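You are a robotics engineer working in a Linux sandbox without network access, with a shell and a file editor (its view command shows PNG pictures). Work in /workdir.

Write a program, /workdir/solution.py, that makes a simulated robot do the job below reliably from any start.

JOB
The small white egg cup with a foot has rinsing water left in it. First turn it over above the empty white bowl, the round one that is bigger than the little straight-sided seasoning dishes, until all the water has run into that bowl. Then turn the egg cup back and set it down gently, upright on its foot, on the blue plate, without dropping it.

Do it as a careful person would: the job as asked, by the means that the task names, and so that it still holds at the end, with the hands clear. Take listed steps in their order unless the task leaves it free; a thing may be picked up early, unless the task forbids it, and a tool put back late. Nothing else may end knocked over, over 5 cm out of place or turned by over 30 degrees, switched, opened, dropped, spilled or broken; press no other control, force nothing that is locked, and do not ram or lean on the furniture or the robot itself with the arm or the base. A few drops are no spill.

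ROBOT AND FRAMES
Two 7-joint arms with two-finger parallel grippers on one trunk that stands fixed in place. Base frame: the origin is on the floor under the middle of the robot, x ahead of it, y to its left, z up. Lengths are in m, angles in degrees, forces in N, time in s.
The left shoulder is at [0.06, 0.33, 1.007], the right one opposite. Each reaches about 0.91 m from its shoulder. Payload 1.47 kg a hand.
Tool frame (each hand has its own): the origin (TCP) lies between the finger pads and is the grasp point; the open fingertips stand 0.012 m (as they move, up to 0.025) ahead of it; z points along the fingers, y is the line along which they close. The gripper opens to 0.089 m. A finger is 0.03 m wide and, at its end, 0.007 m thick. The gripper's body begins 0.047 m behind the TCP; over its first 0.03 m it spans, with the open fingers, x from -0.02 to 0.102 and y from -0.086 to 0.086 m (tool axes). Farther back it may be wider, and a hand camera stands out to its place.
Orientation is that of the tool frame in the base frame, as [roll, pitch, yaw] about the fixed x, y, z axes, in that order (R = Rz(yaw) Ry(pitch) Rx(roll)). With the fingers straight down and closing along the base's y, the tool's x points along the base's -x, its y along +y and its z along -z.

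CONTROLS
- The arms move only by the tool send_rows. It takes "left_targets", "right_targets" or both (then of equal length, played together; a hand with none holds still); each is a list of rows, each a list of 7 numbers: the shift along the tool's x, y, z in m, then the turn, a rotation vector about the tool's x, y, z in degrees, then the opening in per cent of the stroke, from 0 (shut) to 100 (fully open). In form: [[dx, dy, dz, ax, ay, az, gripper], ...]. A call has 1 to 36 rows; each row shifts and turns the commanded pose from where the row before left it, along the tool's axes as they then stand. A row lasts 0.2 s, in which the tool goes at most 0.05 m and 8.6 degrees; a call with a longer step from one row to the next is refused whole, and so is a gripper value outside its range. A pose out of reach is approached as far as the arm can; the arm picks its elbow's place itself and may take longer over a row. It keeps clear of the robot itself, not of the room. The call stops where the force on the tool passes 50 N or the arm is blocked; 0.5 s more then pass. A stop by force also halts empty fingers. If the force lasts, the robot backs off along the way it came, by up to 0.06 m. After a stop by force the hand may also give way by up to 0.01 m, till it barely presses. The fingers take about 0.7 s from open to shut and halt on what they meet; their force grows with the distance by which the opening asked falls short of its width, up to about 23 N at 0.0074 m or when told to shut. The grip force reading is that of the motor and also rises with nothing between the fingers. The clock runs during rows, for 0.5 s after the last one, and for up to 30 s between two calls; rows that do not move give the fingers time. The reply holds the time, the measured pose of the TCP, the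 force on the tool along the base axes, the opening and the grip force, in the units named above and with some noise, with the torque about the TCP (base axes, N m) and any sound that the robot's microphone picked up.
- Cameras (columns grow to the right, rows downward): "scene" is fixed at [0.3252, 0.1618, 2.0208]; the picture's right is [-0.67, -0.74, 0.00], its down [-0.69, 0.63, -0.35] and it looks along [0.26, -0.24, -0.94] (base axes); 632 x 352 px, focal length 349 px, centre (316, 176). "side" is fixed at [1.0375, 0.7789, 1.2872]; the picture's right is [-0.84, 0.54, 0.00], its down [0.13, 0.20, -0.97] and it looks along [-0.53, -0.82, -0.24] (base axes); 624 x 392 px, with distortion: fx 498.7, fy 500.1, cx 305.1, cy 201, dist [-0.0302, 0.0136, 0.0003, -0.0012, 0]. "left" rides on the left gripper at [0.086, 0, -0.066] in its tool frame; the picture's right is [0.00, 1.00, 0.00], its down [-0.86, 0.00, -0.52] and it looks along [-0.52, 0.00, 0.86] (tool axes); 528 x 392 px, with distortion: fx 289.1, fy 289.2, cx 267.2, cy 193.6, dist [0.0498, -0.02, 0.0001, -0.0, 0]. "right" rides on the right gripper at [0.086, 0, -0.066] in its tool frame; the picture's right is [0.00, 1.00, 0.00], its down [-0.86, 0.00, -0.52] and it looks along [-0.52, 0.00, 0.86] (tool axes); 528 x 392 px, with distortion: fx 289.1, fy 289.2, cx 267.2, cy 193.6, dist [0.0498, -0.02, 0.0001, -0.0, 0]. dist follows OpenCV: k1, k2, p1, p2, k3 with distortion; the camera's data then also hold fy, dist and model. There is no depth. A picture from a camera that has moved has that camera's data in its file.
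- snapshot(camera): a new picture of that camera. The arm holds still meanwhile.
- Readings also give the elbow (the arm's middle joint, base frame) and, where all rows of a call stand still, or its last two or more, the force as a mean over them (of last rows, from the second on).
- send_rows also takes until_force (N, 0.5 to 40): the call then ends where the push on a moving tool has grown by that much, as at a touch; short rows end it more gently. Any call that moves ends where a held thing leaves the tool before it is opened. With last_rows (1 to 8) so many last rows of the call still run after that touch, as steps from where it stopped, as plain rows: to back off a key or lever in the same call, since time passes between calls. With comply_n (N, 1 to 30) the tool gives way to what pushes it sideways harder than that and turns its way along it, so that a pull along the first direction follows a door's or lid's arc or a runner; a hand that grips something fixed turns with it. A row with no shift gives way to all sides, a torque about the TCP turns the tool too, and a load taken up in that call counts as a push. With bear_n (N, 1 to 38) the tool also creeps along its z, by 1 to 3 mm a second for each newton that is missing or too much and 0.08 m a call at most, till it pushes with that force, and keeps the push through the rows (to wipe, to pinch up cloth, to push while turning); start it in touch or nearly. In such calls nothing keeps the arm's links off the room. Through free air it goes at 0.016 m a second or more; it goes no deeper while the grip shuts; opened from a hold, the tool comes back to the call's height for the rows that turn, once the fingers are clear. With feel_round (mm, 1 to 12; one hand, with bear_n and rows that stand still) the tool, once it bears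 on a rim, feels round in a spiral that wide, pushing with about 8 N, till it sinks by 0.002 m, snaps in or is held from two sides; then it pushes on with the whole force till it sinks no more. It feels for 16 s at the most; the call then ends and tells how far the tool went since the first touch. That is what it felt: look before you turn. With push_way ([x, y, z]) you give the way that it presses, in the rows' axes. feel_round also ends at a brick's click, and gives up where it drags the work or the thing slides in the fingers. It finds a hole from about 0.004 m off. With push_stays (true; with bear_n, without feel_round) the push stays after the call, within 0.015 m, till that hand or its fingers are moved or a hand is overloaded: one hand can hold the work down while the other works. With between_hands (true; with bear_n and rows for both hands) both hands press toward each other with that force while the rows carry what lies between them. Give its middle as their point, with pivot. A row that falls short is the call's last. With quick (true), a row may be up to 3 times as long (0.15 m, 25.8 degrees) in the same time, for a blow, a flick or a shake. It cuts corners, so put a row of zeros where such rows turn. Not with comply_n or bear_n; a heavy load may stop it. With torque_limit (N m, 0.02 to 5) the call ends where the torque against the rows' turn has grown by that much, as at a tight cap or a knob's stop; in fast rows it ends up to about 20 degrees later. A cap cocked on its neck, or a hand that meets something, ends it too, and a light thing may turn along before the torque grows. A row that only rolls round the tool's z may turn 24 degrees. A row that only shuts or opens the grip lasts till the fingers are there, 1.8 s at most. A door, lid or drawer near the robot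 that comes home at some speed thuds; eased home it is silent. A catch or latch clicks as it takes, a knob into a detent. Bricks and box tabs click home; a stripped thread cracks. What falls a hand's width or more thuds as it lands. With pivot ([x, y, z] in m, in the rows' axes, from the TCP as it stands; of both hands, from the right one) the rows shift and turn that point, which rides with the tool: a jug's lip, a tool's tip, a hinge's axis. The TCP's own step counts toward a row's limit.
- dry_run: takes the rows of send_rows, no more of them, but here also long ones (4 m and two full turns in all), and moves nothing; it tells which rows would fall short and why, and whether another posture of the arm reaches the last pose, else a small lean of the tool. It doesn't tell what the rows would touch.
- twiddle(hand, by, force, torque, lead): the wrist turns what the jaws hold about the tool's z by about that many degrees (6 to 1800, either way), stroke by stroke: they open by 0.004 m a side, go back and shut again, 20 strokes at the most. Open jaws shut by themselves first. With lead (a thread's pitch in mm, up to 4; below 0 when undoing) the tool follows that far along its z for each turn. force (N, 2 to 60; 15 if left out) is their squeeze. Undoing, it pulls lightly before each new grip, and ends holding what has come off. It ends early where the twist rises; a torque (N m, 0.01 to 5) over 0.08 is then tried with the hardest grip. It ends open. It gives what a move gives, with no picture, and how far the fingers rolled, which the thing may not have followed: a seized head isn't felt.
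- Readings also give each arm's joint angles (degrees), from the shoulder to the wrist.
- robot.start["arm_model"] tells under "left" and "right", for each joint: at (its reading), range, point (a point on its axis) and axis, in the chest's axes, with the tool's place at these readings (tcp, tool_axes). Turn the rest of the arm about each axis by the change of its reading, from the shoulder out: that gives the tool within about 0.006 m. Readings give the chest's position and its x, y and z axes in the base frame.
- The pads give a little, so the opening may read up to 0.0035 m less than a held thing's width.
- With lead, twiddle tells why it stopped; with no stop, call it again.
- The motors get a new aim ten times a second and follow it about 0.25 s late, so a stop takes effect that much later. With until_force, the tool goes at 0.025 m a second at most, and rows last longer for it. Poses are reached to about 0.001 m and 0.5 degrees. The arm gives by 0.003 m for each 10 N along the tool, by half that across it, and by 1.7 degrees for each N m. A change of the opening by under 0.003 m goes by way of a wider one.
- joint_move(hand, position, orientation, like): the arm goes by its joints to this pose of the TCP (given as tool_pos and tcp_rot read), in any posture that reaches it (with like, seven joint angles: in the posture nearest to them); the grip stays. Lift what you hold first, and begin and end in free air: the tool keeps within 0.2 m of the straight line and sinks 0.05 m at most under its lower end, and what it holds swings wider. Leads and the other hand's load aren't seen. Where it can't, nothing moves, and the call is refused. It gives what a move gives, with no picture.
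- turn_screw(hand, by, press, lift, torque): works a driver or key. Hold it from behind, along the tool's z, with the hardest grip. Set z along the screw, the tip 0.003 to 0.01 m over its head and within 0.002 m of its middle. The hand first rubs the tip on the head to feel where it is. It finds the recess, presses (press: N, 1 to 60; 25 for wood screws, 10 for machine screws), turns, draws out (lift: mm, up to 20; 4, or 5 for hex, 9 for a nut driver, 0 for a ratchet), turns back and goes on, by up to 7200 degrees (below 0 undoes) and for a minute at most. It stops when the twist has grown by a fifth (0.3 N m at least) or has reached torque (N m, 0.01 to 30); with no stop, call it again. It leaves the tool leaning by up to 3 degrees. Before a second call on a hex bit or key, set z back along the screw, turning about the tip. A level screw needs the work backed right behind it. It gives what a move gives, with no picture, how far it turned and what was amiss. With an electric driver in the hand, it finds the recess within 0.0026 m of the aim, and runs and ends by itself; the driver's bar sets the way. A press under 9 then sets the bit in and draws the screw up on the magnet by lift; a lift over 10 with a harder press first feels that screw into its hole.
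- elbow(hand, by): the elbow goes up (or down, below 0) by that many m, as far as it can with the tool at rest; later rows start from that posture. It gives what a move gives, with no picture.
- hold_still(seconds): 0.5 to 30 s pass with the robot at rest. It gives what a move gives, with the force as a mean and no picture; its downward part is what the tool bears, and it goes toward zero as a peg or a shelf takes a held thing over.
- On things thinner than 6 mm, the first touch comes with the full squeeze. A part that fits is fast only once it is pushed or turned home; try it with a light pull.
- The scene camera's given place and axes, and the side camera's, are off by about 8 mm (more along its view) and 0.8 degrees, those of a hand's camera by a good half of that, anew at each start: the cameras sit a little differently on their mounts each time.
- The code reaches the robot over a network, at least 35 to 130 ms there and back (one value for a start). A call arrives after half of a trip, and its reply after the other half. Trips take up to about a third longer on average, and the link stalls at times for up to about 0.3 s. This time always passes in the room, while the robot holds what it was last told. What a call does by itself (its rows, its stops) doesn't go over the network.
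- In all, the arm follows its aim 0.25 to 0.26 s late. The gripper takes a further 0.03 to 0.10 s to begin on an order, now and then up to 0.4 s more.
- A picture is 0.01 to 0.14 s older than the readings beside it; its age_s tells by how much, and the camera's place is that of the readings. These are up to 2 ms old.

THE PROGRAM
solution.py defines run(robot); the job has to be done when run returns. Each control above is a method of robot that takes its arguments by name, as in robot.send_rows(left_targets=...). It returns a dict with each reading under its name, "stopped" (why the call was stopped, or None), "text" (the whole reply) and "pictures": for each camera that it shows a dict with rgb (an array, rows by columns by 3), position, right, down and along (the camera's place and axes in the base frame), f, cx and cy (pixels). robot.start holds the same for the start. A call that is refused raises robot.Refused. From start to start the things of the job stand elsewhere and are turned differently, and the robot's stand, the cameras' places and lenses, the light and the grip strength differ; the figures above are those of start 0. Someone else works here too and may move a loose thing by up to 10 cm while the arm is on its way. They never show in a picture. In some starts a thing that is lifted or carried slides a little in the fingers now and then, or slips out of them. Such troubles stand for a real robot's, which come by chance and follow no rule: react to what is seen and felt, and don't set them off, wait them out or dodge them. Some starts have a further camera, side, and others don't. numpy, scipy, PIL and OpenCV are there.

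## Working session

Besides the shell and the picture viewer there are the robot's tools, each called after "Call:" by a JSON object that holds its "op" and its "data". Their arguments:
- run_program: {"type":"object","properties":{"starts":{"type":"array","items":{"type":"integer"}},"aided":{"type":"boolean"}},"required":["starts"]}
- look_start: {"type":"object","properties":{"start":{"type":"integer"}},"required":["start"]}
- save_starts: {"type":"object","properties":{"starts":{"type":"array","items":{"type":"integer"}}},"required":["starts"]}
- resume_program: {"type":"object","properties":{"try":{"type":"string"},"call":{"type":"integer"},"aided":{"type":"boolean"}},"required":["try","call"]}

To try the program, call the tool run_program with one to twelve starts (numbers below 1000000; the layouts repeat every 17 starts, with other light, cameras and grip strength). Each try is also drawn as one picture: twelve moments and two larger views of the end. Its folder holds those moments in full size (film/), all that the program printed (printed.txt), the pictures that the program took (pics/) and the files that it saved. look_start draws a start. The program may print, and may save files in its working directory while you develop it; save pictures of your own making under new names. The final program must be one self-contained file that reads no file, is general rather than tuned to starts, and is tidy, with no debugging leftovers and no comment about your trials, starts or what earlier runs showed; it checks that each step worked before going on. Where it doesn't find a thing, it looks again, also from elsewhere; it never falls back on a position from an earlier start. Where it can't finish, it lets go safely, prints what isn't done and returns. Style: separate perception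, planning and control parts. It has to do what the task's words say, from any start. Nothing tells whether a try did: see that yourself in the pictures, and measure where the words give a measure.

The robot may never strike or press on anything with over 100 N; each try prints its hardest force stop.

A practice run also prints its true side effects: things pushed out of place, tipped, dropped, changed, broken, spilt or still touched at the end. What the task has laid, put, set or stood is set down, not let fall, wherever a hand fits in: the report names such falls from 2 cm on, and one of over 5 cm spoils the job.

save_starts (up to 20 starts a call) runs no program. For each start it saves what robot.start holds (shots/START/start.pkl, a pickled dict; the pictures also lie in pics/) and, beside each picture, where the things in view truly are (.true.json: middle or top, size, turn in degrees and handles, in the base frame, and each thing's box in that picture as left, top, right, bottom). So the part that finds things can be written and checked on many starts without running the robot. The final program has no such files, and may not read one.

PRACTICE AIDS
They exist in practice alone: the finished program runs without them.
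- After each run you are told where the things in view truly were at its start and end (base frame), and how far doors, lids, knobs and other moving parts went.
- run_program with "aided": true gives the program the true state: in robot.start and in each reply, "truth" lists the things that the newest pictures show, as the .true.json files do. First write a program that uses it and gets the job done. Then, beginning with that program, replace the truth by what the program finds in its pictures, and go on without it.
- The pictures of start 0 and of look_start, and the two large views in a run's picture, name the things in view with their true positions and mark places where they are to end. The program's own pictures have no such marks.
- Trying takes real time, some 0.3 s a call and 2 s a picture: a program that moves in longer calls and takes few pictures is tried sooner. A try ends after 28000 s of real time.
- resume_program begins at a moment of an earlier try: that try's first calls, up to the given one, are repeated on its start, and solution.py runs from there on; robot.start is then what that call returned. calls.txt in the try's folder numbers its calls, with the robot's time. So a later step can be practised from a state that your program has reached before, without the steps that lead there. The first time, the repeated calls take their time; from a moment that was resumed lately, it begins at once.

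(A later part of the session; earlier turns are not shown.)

```bash
cd /workdir && ls && wc -l src/* dev/hook.py && cat src/a_head.py src/b_perc.py
```

```text
dev
pics
runs
shots
solution.py
src
start0
view
   99 src/a_head.py
  263 src/b_perc.py
  312 src/c_plan.py
  423 src/d_ctrl.py
  122 dev/hook.py
 1219 total
"""Empty the egg cup into the white bowl, then stand it on the blue plate.

The cup is taken from the side with the fingers pitched down, turned over
about the part of its lip that faces away from the hand, and set down by
touch. Lengths are in m and angles in degrees, in the robot's base frame.
"""
from collections import namedtuple
from contextlib import suppress
from functools import lru_cache
from itertools import combinations, product

import cv2
import numpy as np
from scipy.spatial.transform import Rotation

# =============================================================================
# Dimensions and geometry
# =============================================================================

UP = np.array([0.0, 0.0, 1.0])
COUNTER = 0.90                      # height of the worktop

# A round dish: its rim shows in one channel of a picture as a bright ring of
# radius crest, and clutter can match that ring up to the given score.
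Dish = namedtuple("Dish", "name radius height channel crest clutter")
CUP = Dish("egg cup", 0.025, 0.062, "grey", 0.0238, 0.55)
BOWL = Dish("bowl", 0.0625, 0.055, "grey", 0.0605, 0.36)
PLATE = Dish("plate", 0.135, 0.025, "blue", 0.131, 0.22)

CUP_FOOT = 0.021                    # radius of the egg cup's foot
PLATE_FLOOR = 0.006                 # height of the plate's flat middle
PLATE_FLAT = 0.045                  # how far from that middle the egg cup still stands flat
STROKE = 0.089                      # full opening of the fingers

# A pose of the tool is [x, y, z, yaw, pitch, roll]. With all three angles zero
# the fingers point ahead and the hand's camera is on top; pitch points them down.
LEVEL_TOOL = np.array([[0.0, 0.0, 1.0], [0.0, -1.0, 0.0], [1.0, 0.0, 0.0]])


def axes_of(pose):
    return Rotation.from_euler("ZYX", pose[3:], degrees=True).as_matrix() @ LEVEL_TOOL


def unit(vector):
    return vector / np.linalg.norm(vector, axis=-1, keepdims=True)


def heading(yaw):
    return np.array([np.cos(np.radians(yaw)), np.sin(np.radians(yaw)), 0.0])


def apart(a, b):
    """Level distance between two places."""
    return float(np.hypot(*(a[:2] - b[:2])))


def spokes(axis, count):
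    """Unit vectors spread evenly round an axis."""
    first = unit(np.cross(axis, np.eye(3)[np.argmin(np.abs(axis))]))
    angles = np.linspace(0, 2 * np.pi, count, endpoint=False)[:, None]
    return np.cos(angles) * first + np.sin(angles) * np.cross(axis, first)


def block(*spans):
    """Corners, edge middles and face middles of a box."""
    return np.array(list(product(*(np.linspace(low, high, 3) for low, high in spans))))


BALL = unit(np.array([p for p in product((-1.0, 0.0, 1.0), repeat=3) if any(p)]))


@lru_cache(maxsize=8)
def hand_parts(gap):
    """The gripper as convex point clouds in the tool frame, for a finger gap."""
    inner = gap / 2
    tip = 0.025 - 0.013 * (gap / STROKE) ** 2.5
    parts = [
        block((-0.020, 0.020), (-0.050, 0.050), (-0.080, -0.047)),      # palm
        block((-0.038, 0.038), (-0.045, 0.045), (-0.160, -0.090)),      # body
        block((-0.063, -0.020), (-0.018, 0.018), (-0.120, -0.082)),     # box under the body
        block((0.075, 0.115), (-0.016, 0.016), (-0.098, -0.058)),       # camera
    ]
    for side in (np.array([1, 1, 1]), np.array([1, -1, 1])):
        finger = block((-0.016, 0.016), (inner, inner + 0.011), (tip - 0.045, tip))
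        lever = block((-0.016, 0.016), (inner - 0.002, inner + 0.024), (-0.060, tip - 0.036))
        knuckle = block((-0.012, 0.012), (0.040, 0.062 + 0.27 * gap), (-0.090, -0.047))
        parts += [finger * side, lever * side, knuckle * side]
    return parts


# The egg cup in the hand: the middle of its foot and its axis, in the tool frame.
Hold = namedtuple("Hold", "foot axis")


def cup_part(hold):
    """The held egg cup as a convex point cloud in the tool frame."""
    outward = spokes(hold.axis, 16)
    return hold.foot + np.vstack([CUP_FOOT * outward, CUP.radius * outward + CUP.height * hold.axis])


# =============================================================================
# Perception
# =============================================================================

class View:
    """One picture with its camera, and a mask of the pixels that the robot leaves free."""

    def __init__(self, picture, shift=0.0, slack=0.012):
        self.slack = slack
        self.origin = np.asarray(picture["position"], float) + shift
        self.axes = np.array([picture["right"], picture["down"], picture["along"]], float)
        self.focal = np.array([picture["f"], picture.get("fy", picture["f"])])
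        self.centre = np.array([picture["cx"], picture["cy"]])
        self.dist = np.asarray(picture.get("dist", np.zeros(5)), float)
        rgb = cv2.GaussianBlur(picture["rgb"].astype(np.float32), (0, 0), 0.6)
        red, blue, top = rgb[..., 0], rgb[..., 2], rgb.max(axis=2)
        self.channels = {
            "grey": rgb.mean(axis=2),
            "blue": 200 * (blue - red) / (blue + red + 30),
            "lit": np.minimum(top, 110),
            "colour": (top - rgb.min(axis=2)) / (top + 20),
        }
        self.free = np.ones(top.shape, np.float32)
        self.free[[0, 1, -2, -1], :] = self.free[:, [0, 1, -2, -1]] = 0

    def project(self, points):
        local = (points - self.origin) @ self.axes.T
        flat = np.clip(local[..., :2] / np.maximum(local[..., 2:], 1e-3), -1.5, 1.5)
        x, y = flat[..., 0], flat[..., 1]
        k1, k2, p1, p2, k3 = self.dist
        r2 = x * x + y * y
        gain = 1 + r2 * (k1 + r2 * (k2 + r2 * k3))
        bent = np.stack([x * gain + 2 * p1 * x * y + p2 * (r2 + 2 * x * x),
                         y * gain + p1 * (r2 + 2 * y * y) + 2 * p2 * x * y], axis=-1)
        return self.centre + self.focal * np.where(r2[..., None] < 2, bent, flat)

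    def hide(self, parts):
        """Mask what these convex point clouds cover."""
        for part in parts:
            ahead = part[(part - self.origin) @ self.axes[2] > 0.03]
            if len(ahead) >= 3:
                hull = cv2.convexHull(self.project(ahead).round().astype(np.int32))
                cv2.fillConvexPoly(self.free, hull, 0)
                cv2.polylines(self.free, [hull], True, 0, 7)
        return self

    def error(self, point):
        """By about how much the camera misplaces a point."""
        return self.slack * np.linalg.norm(point - self.origin) + 0.001


def sample(image, pixels):
    """Values of an image at a two-dimensional array of pixel positions."""
    return cv2.remap(image, pixels.astype(np.float32), None, cv2.INTER_LINEAR)


# ---- search: where does a dish's rim show? ----------------------------------

CELL = 0.002
WORK_AREA = ((0.36, 1.06), (-0.80, 0.72))
ENOUGH = 0.12                       # evidence at which a dish counts as seen


def around(place, reach):
    return [(middle - reach, middle + reach) for middle in place[:2]]


def plan_grid(area):
    return np.stack(np.meshgrid(*(np.arange(*span, CELL) for span in area), indexing="ij"), axis=-1)


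def rim_evidence(view, dish, grid, floor):
    """For each cell, by how much more than clutter the view shows the dish's rim round it.

    The picture is laid onto the plane of the rim, where the rim is a circle of
    known size. Hidden parts of the circle count neither for nor against it.
    """
    level = np.full(grid.shape[:2] + (1,), floor + dish.height - 0.001)
    pixels = view.project(np.concatenate([grid, level], axis=-1))
    free = cv2.erode(sample(view.free, pixels), np.ones((3, 3)))
    blur, noise = (1.5, 2.5) if dish is PLATE else (0.85, 1.5)
    plan = cv2.GaussianBlur(sample(view.channels[dish.channel], pixels), (0, 0), blur)
    x, y, xx, yy, xy = (cv2.Sobel(plan, -1, *order) / 4
                        for order in ((0, 1), (1, 0), (0, 2), (2, 0), (1, 1)))
    per_bend = free / np.sqrt(xx ** 2 + yy ** 2 + 2 * xy ** 2 + noise ** 2)
    per_slope = free / (x ** 2 + y ** 2 + (4 * noise) ** 2)

    half = int(1.05 * dish.radius / CELL) + 3
    dx, dy = np.mgrid[-half:half + 1, -half:half + 1] * CELL
    radius, angle = np.hypot(dx, dy), np.arctan2(dy, dx)
    cos, sin = np.cos(angle), np.sin(angle)

    def gather(image, kernel):
        return cv2.filter2D(image.astype(np.float32), -1, kernel.astype(np.float32),
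                            borderType=cv2.BORDER_CONSTANT)

    def ring(size):
        weights = np.exp(-0.5 * ((radius - size) / 0.0007) ** 2)
        return weights / weights.sum()

    scores = []
    for scale in (1.0,) if dish is CUP else (0.975, 1.0, 1.025):
        crest, edge = ring(scale * dish.crest), ring(scale * dish.radius)
        ridge = -(gather(xx * per_bend, crest * cos ** 2) + gather(yy * per_bend, crest * sin ** 2)
                  + gather(xy * per_bend, 2 * crest * cos * sin))
        border = (gather((x * x - y * y) * per_slope, edge * (cos ** 2 - sin ** 2))
                  + gather(2 * x * y * per_slope, 2 * edge * cos * sin))
        scores.append(0.8 * ridge + 0.2 * border)
    score = np.max(scores, axis=0)
    if dish is not PLATE:
        disc = radius < 0.8 * dish.radius
        coloured = (sample(view.channels["colour"], pixels) > 0.33) * free
        score *= np.clip(1 - 2 * gather(coloured, disc / disc.sum()), 0, 1)
    return score - dish.clutter * gather(free, ring(dish.crest))


def search(views, dish, area, floor=COUNTER, taken=()):
    """The place in the area where the views best agree on the dish, or None.

    taken lists (dish, place) of other things, inside which it cannot stand.
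    """
    grid = plan_grid([(low - dish.radius, high + dish.radius) for low, high in area])
    middle = np.array([*grid.mean(axis=(0, 1)), floor])
    maps = [rim_evidence(view, dish, grid, floor) for view in views]
    errors = [view.error(middle) for view in views]
    total = np.zeros(grid.shape[:2])
    for evidence, error in zip(maps, errors):
        size = 2 * int(2.5 * error / CELL) + 1
        near = cv2.dilate(evidence, cv2.getStructuringElement(cv2.MORPH_ELLIPSE, (size, size)))
        total += np.maximum(near, -0.1)
    for other, place in taken:
        total[np.linalg.norm(grid - place[:2], axis=-1) < other.radius] = -1
    if total.max() < ENOUGH:
        return None
    best = grid[np.unravel_index(total.argmax(), total.shape)]

    places, weights = [best], [1e-9]
    for evidence, error in zip(maps, errors):
        near = np.where(np.linalg.norm(grid - best, axis=-1) < 2.5 * error + 2 * CELL, evidence, 0)
        peak = np.maximum(near - 0.8 * near.max(), 0)
        if near.max() > 0:
            places.append(np.tensordot(peak, grid, 2) / peak.sum())
            weights.append((near.max() / error) ** 2)
    return np.array([*np.average(places, axis=0, weights=weights), floor])


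class Layout:
    """Where the three dishes stand, as last seen."""

    def __init__(self):
        self.places = {}

    def obstacles(self):
        return [(dish, place) for dish, place in self.places.items() if dish is not CUP]

    def on_plate(self, place):
        return PLATE in self.places and apart(place, self.places[PLATE]) < PLATE_FLAT

    def update(self, views, dish, anywhere=False):
        """Search the views near the dish's last place, or anywhere. Returns whether it was seen."""
        last = self.places.get(dish)
        area = WORK_AREA if anywhere or last is None else around(last, 0.13)
        taken = [(other, place) for other, place in self.obstacles()
                 if (other is BOWL if dish is CUP else other is not dish)]
        place = search(views, dish, area, taken=taken)
        if place is not None and dish is CUP and self.on_plate(place):
            place = search(views, dish, around(place, 0.02), COUNTER + PLATE_FLOOR)
        if place is not None:
            self.places[dish] = place
        return place is not None

    def offset_of(self, view):
        """The shift of a fixed camera that makes it agree with the known places."""
        pairs = [(place, search([view], dish, around(place, 0.04))) for dish, place in self.places.items()]
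        offsets = [place - seen for place, seen in pairs if seen is not None]
        return np.mean(offsets, axis=0) if offsets else np.zeros(3)


# ---- fit: where exactly does a known outline lie? ---------------------------

def fit_outline(view, channel, outline, sign, guess, spread, reaches):
    """Move an outline onto the picture's edges.

    outline(values) gives short strokes in space, as pairs of points. sign is 1
    where the channel rises to the strokes' left and 0 where it may also fall.
    Edges are sought within each of the reaches (pixels) in turn. Returns the
    values and the share of the strokes that lie on an edge.
    """
    guess, spread = np.array(guess, float), np.array(spread, float)
    values = guess.copy()
    for reach in reaches:
        strokes = view.project(outline(values))
        middle = strokes.mean(axis=1)
        along = unit(strokes[:, 1] - strokes[:, 0])
        across = along[:, ::-1] * [1, -1]
        offsets = np.arange(-reach, reach + 0.1, 0.25)
        lines = middle[:, None] + offsets[:, None] * across[:, None]
        rise = sum(side * sample(view.channels[channel], lines + (0.75 * side * across + slide * along)[:, None])
                   for side in (1, -1) for slide in (-1.5, 0, 1.5)) / 3
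        rise = (rise if sign else np.abs(rise)) * sample(view.free, lines)
        best = (np.sqrt(np.maximum(rise, 0)) * np.exp(-0.5 * (offsets / reach) ** 2)).argmax(axis=1)
        miss, strength = offsets[best], np.maximum(rise[np.arange(len(best)), best], 0)
        slopes = np.stack([np.sum((view.project(outline(values + 0.01 * step)).mean(axis=1) - middle)
                                  * across, axis=1) / 0.01 for step in np.diag(spread)], axis=1)
        change = np.zeros(len(values))
        for _ in range(6):
            weights = strength / (strength + 4) / (1 + ((miss - slopes @ change) / (0.25 * reach)) ** 2)
            change = np.linalg.solve(slopes.T @ (weights[:, None] * slopes) + np.eye(len(values)),
                                     slopes.T @ (weights * miss) + (guess - values) / spread)
        values = values + change * spread
    return values, float(np.mean((np.abs(miss - slopes @ change) < 1.2) & (strength > 2.5)))


def open_finger_outline():
    """Strokes along the borders of the open fingers that the hand's camera sees."""
    borders = (((0.0155, 0.0515, 0.0010), (0.0155, 0.0515, 0.0100), 6),
               ((0.0155, 0.0505, 0.0117), (0.0155, 0.0470, 0.0117), 4),
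               ((0.0110, 0.0445, 0.0115), (-0.0110, 0.0445, 0.0115), 8),
               ((-0.0140, 0.0445, 0.0070), (-0.0140, 0.0445, -0.0130), 8))
    points = [np.linspace(start, end, count + 1) for start, end, count in borders]
    strokes = np.concatenate([np.stack([p[:-1], p[1:]], axis=1) for p in points])
    return np.concatenate([strokes[:, ::-1], strokes * [1, -1, 1]])


def mount_error(view, tcp, axes):
    """How far a hand's camera sits from its given place (tool axes), told by the open fingers."""
    strokes = open_finger_outline()
    return fit_outline(view, "lit", lambda error: tcp + (strokes - error) @ axes.T, 1,
                       np.zeros(3), np.full(3, 0.005), (40, 30, 16, 8, 4, 3))


def rim_points(hold, count):
    """Points round the outside of the held cup's rim, in the tool frame."""
    return hold.foot + (CUP.height - 0.0018) * hold.axis + (CUP.radius - 0.0002) * spokes(hold.axis, count)


def rings(view, rims, scales):
    """Log brightness along outlines (rows of pixels), shrunk or grown about their middles."""
    light = np.log(view.channels["grey"] + 10)
    middles = rims.mean(axis=1, keepdims=True)
    return np.array([sample(light, middles + scale * (rims - middles)) for scale in scales])


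def held_shift(view, tcp, axes, hold):
    """How far the cup between the fingers lies from this hold (tool axes), and the fit's support."""
    along, across = np.arange(-0.024, 0.024, 0.0012), np.arange(-0.0072, 0.0073, 0.0012)
    shifts = np.array(list(product(along, across, along)))
    rims = view.project(tcp + (rim_points(hold, 36) + shifts[:, None]) @ axes.T)
    wall, crest, outside = rings(view, rims, (0.84, 0.955, 1.035))
    border, ridge = np.maximum(crest - outside, 0), crest - wall
    score = (border / (border + 0.6) + 0.08 * ridge / (np.abs(ridge) + 0.08)) * sample(view.free, rims)
    points = rim_points(hold, 72)
    strokes = np.stack([points, np.roll(points, -1, axis=0)], axis=1)
    return fit_outline(view, "grey", lambda shift: tcp + (strokes + shift) @ axes.T, 0,
                       shifts[score.mean(axis=1).argmax()], np.full(3, 0.002), (3, 3, 2.5))


def waterline(view, tcp, axes, hold):
    """How sharp a line runs round the inside of the held cup; a drained one is shaded softly."""
    rim = view.project(tcp + rim_points(hold, 72) @ axes.T)
    inside = rings(view, rim[None], np.linspace(0.40, 0.84, 17))
    return float(np.median(np.abs(np.diff(inside, 2, axis=0)).max(axis=0)))
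```

```bash
cd /workdir && cat src/c_plan.py
```

```text
# =============================================================================
# Planning
# =============================================================================

class Chain:
    """The kinematics of one arm, with joint angles in radians."""

    def __init__(self, start, hand):
        model = start["arm_model"][hand]
        chest, origin = np.array(start["chest axes"]), np.array(start["chest position"])
        self.at, self.limits = np.radians(model["at"]), np.radians(model["range"])
        self.points = np.array(model["point"]) @ chest + origin
        self.directions = unit(np.array(model["axis"]) @ chest)
        self.tcp = np.array(model["tcp"]) @ chest + origin
        self.axes = Rotation.from_matrix((np.array(model["tool_axes"]) @ chest).T).as_matrix()
        self.shoulder = self.points[1]

    def frames(self, joints):
        """The TCP, the tool's axes, and a point on and the direction of each joint's axis."""
        turns = Rotation.from_rotvec(self.directions * (joints - self.at)[:, None]).as_matrix()
        turn, shift = np.eye(3), np.zeros(3)
        points, directions = np.empty((7, 3)), np.empty((7, 3))
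        for i, own in enumerate(turns):
            points[i], directions[i] = turn @ self.points[i] + shift, turn @ self.directions[i]
            turn = turn @ own
            shift = points[i] - turn @ self.points[i]
        return turn @ self.tcp + shift, turn @ self.axes, points, directions

    def follow(self, joints, pose, tries=8):
        """The least joint motion that reaches a pose, which is how the arm itself moves.

        Returns the joints and how freely the arm can move on from there, or None.
        """
        wanted = axes_of(pose)
        for _ in range(tries):
            tcp, axes, points, directions = self.frames(joints)
            error = np.r_[pose[:3] - tcp, cv2.Rodrigues(wanted @ axes.T)[0].ravel()]
            jacobian = np.vstack([np.cross(directions, tcp - points).T, directions.T])
            square = jacobian @ jacobian.T
            if np.abs(error).max() < 5e-4:
                return joints, np.sqrt(max(np.linalg.eigvalsh(square)[0], 0))
            change = jacobian.T @ np.linalg.solve(square + 1e-5 * np.eye(6), error)
            joints = joints + change * min(1.0, 0.3 / np.abs(change).max())
        return None

    def bearing(self, place):
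        """The yaw that points from the shoulder to a place."""
        return np.degrees(np.arctan2(*(place - self.shoulder)[1::-1]))

    def posture(self, pose):
        """Joints for a pose, elbow up and with the wrist's joints mid-range, or None."""
        bearing = self.bearing(pose[:3])
        joints = np.radians([bearing * np.sign(self.directions[0, 2]), 25, 0, 110, 0, -20, 0])
        ahead = np.r_[pose[:3], bearing, pose[4:]]
        for step in np.linspace(ahead, pose, 6):
            reached = self.follow(joints, step, 25)
            if reached:
                joints = reached[0]
        return joints if reached else None

    def parking(self, joints):
        """These joints with the first turned so that the hand is out at the arm's own side."""
        turn = np.sign(self.shoulder[1]) * 50 - self.bearing(self.frames(joints)[0])
        first = joints[0] + np.radians(turn) * np.sign(self.directions[0, 2])
        return np.r_[np.clip(first, *(0.95 * self.limits[0])), joints[1:]]

    def parts(self, joints, gap):
        """The arm's links, then the gripper's parts, as convex point clouds in the base frame."""
        tcp, axes, points, directions = self.frames(joints)
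        shoulder, elbow, wrist, flange = points[[1, 3, 5, 6]]
        bend, hinge = directions[3], directions[5]
        forearm = wrist - 0.21 * directions[4] * np.sign(directions[4] @ (wrist - elbow))
        links = (
            (0.062, shoulder, points[2], elbow + 0.03 * bend),
            (0.055, elbow + 0.03 * bend, elbow - 0.08 * bend, forearm),
            (0.048, forearm, (forearm + wrist) / 2, wrist - 0.065 * hinge, wrist),
            (0.045, wrist, flange - 0.11 * axes[:, 2], flange - 0.04 * axes[:, 2]),
        )
        return ([(np.array(centres)[:, None] + radius * BALL).reshape(-1, 3) for radius, *centres in links]
                + [tcp + part @ axes.T for part in hand_parts(gap)])


# A planned step: its cost, the arm's joints at its end and the poses it goes through.
Plan = namedtuple("Plan", "cost joints path")

GRIP_HEIGHT = 0.049                 # of the TCP over the foot
CARRY_HEIGHT = 0.072                # of the foot over the counter: clears all three dishes
HELD_GAP = 2 * CUP.radius
DRY_TILT = 18                       # the water is still well below the lip
DRAINED_TILT = 125                  # the water has left
OUT_OF_REACH = 100                  # cost of a step that an arm can't do
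PITCHES = (30, 42, 55)              # of the grasp; the flattest suits the pour best
YAW_OFFSETS = (0, 15, -15, 30, -30, 45, -45, 60, -60)


def hold_at(pitch):
    """The hold that a grasp at this pitch gives."""
    axis = np.array([np.cos(np.radians(pitch)), 0.0, -np.sin(np.radians(pitch))])
    return Hold(-GRIP_HEIGHT * axis, axis)


def pose_with(down, point, place, yaw):
    """The pose in which the tool's direction down is plumb and its point is at the place."""
    pose = np.array([0, 0, 0, yaw, np.degrees(np.arcsin(down[2])),
                     np.degrees(np.arctan2(down[1], -down[0]))])
    pose[:3] = place - axes_of(pose) @ point
    return pose


def upright(hold, place, yaw):
    """The pose that has the held cup upright with its foot at the place."""
    return pose_with(-hold.axis, hold.foot, place, yaw)


def moved(pose, shift):
    return np.r_[pose[:3] + shift, pose[3:]]


def carried(hold, place, yaw):
    """The pose that has the held cup upright over the place, at carrying height."""
    return upright(hold, np.array([*place[:2], COUNTER + CARRY_HEIGHT]), yaw)


def standoff(grasp, distance=0.085):
    """A pose from which the open fingers go straight on to the cup."""
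    return moved(grasp, -distance * axes_of(grasp)[:, 2])


def viewpoint(grasp):
    """A pose well above the dishes that has the cup in the middle of the hand's picture."""
    return moved(grasp, 0.19 * UP - 0.11 * heading(grasp[3]))


def resample(path, step, turn):
    """Even steps along a path, none longer than step or turn; without the first pose."""
    path = np.asarray(path, float)
    turns = Rotation.from_euler("ZYX", path[:, 3:], degrees=True)
    lengths = np.maximum(np.linalg.norm(np.diff(path[:, :3], axis=0), axis=1) / step,
                         np.degrees((turns[:-1].inv() * turns[1:]).magnitude()) / turn)
    marks = np.r_[0, np.cumsum(lengths + 1e-9)]
    at = np.linspace(0, marks[-1], int(np.ceil(marks[-1])) + 1)[1:]
    return np.stack([np.interp(at, marks, column) for column in path.T], axis=1)


def headroom(points, dishes):
    """The least height of the points over the counter and the (dish, place) pairs."""
    below = np.full(len(points), COUNTER)
    for dish, place in dishes:
        over = np.linalg.norm(points[:, :2] - place[:2], axis=1) < dish.radius + 0.012
        below[over] = np.maximum(below[over], place[2] + dish.height)
    return float(np.min(points[:, 2] - below))


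def rehearse(chain, joints, path, dishes, gap, budget=np.inf):
    """Play a path through on the model of the arm.

    The cost grows with the joints' travel, and near joint limits, singular
    postures and obstacles. Returns None where the path can't be run safely.
    """
    cost, least_room, least_spare = 0.0, np.inf, np.inf
    for pose in resample(path, 0.025, 7):
        reached = chain.follow(joints, pose)
        if reached is None:
            return None
        cost += np.linalg.norm(reached[0] - joints) + 10 * max(0.04 - reached[1], 0)
        joints = reached[0]
        parts = chain.parts(joints, gap)
        least_room = min(least_room, headroom(np.vstack(parts[4:]), dishes),
                         headroom(np.vstack(parts[1:4]), dishes) - 0.008)
        least_spare = min(least_spare, np.min(np.abs(joints[:, None] - chain.limits)))
        if least_room < 0.005 or least_spare < 0.1 or reached[1] < 0.012 or cost > budget:
            return None
    return Plan(cost + 100 * max(0.015 - least_room, 0) + 4 * max(0.4 - least_spare, 0), joints, path)


def cheapest(chain, joints, options, dishes, gap):
    """The best Plan among (extra cost, path) options, or None.

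    Without joints, each path starts from a fresh posture.
    """
    best = None
    for extra, path in options:
        budget = best.cost - extra if best else np.inf
        start = joints if joints is not None else chain.posture(path[0])
        plan = rehearse(chain, start, path, dishes, gap, budget) if start is not None else None
        if plan and plan.cost < budget:
            best = plan._replace(cost=plan.cost + extra)
    return best


def yaws(chain, place):
    """(extra cost, yaw) for a place; the hand stays on the robot's side, clear of the clutter."""
    options = [(offset, chain.bearing(place) + offset) for offset in YAW_OFFSETS]
    return [(0.012 * abs(offset) + 0.03 * max(abs(yaw) - 45, 0), yaw)
            for offset, yaw in options if abs(yaw) <= 75]


def plan_pick(chain, cup, dishes):
    """Viewpoint, standoff, grasp and lift, from a fresh posture."""
    def options():
        for pitch, (extra, yaw) in product(PITCHES, yaws(chain, cup)):
            grasp = upright(hold_at(pitch), cup, yaw)
            yield (extra + 0.25 * (pitch - PITCHES[0]),
                   [viewpoint(grasp), standoff(grasp), grasp, carried(hold_at(pitch), cup, yaw)])
    return cheapest(chain, None, options(), dishes, STROKE)


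def pouring_path(hold, bowl, yaw, side, swing, tilts):
    """Poses that tilt the held cup with its lowest lip over the middle of the bowl.

    The water leaves between the fingertips, a little to one side, so that the
    hand rolls round the cup instead of passing over it. The lip stays as low
    as the hand's clearance allows. swing shares the roll out to the yaw.
    """
    outward = unit(np.cross(hold.axis, [0, 1, 0]))
    spout = unit(0.866 * outward + 0.5 * side * np.cross(outward, hold.axis))
    lip = hold.foot + CUP.height * hold.axis + CUP.radius * spout
    body = np.vstack(hand_parts(HELD_GAP) + [cup_part(hold)])
    path = []
    for tilt in np.radians(tilts):
        down = np.sin(tilt) * spout - np.cos(tilt) * hold.axis
        pose = pose_with(down, lip, bowl, yaw - side * swing * np.cos(min(tilt * 1.3, np.pi)))
        points = pose[:3] + body @ axes_of(pose).T
        wrist = pose[2] - 0.25 * axes_of(pose)[2, 2] - 0.13 * np.cos(np.radians(pose[4]))
        pose[2] += max(0.016 - headroom(points, [(BOWL, bowl)]), COUNTER + 0.03 - wrist,
                       COUNTER + BOWL.height + 0.012 - points[:, 2].min() if tilt < 0.5 else 0)
        path.append(pose)
    path = np.array(path)
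    path[:, 5] = np.degrees(np.unwrap(np.radians(path[:, 5])))
    padded = np.pad(path[:, 2], 1, mode="edge")
    path[:, 2] = np.maximum(path[:, 2], (padded[:-2] + padded[2:]) / 2)
    return path


def tilt_of(pose, hold):
    return np.degrees(np.arccos(np.clip((axes_of(pose) @ hold.axis)[2], -1, 1)))


def plan_pour(chain, joints, pose, hold, bowl, dishes):
    """From the pose to over the bowl and on till the cup is turned over."""
    def options(last):
        tilts = np.linspace(0, last, 28)
        for (extra, yaw), side, swing in product(yaws(chain, bowl), (1, -1), (0, 25)):
            yield extra, np.vstack([pose, pouring_path(hold, bowl, yaw, side, swing, tilts)])
    for shortfall, last in enumerate((165, 150, 135)):
        plan = cheapest(chain, joints, options(last), dishes, HELD_GAP)
        if plan:
            back = plan.path[:0:-1]
            home = rehearse(chain, plan.joints, back, dishes, HELD_GAP)
            if home:
                return Plan(plan.cost + 4 * shortfall, home.joints, plan.path)
    return None


def plan_set_down(chain, joints, pose, hold, spots, dishes):
    """From the pose to over one of the (extra cost, place) spots, down to it and away."""
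    def options():
        for penalty, place in spots:
            for extra, yaw in yaws(chain, place)[:5]:
                down = upright(hold, place, yaw)
                yield penalty + extra, [pose, carried(hold, place, yaw), down, standoff(down)]
    return cheapest(chain, joints, options(), dishes, STROKE)


def plan_lookout(chain, joints, pose, hold, place, dishes):
    """To a viewpoint over the place: from the pose, or without joints from a fresh posture."""
    views = [(extra, viewpoint(upright(hold, place, yaw))) for extra, yaw in yaws(chain, place)]
    options = [(extra, [moved(view, 0.01 * UP) if joints is None else pose, view]) for extra, view in views]
    return cheapest(chain, joints, options, dishes, STROKE)


def plate_spots(chain, plate):
    """The plate's middle, then places on its flat floor that are nearer to the arm."""
    back = -heading(chain.bearing(plate))
    return [(100 * offset, plate + PLATE_FLOOR * UP + offset * back) for offset in (0, 0.015, 0.03)]


def counter_spots(layout):
    """Free places on the counter, between those known to lie on it, the most central first."""
    lines = [np.linspace(a, b, 25) for a, b in combinations(layout.places.values(), 2)]
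    spots = []
    for x, y, _ in sorted(np.vstack(lines), key=lambda spot: abs(spot[1])):
        spot = np.array([x, y, COUNTER])
        if (all(apart(spot, place) > dish.radius + 0.06 for dish, place in layout.obstacles())
                and all(apart(spot, other) > 0.045 for other in spots)):
            spots.append(spot)
    return spots[:6]


def choose_arm(chains, cup, layout, emptied):
    """The hand that gets furthest with the job from this place of the cup, and its Plan for the pick.

    The Plan's cost is that of all the steps, with a large one for each step out of reach.
    """
    dishes, best = layout.obstacles(), (None, None)
    for hand, chain in chains.items():
        pick = last = plan_pick(chain, cup, dishes)
        if pick is None:
            continue
        cost, pose, hold = pick.cost, pick.path[-1], hold_at(pick.path[-1][4])
        if not emptied:
            last = plan_pour(chain, pick.joints, pose, hold, layout.places[BOWL], dishes)
            cost += last.cost if last else OUT_OF_REACH
            pose = last.path[1] if last else None
        if last:
            last = plan_set_down(chain, last.joints, pose, hold, plate_spots(chain, layout.places[PLATE]), dishes)
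        cost += last.cost if last else OUT_OF_REACH
        if best[1] is None or cost < best[1].cost:
            best = hand, pick._replace(cost=cost)
    return best
```

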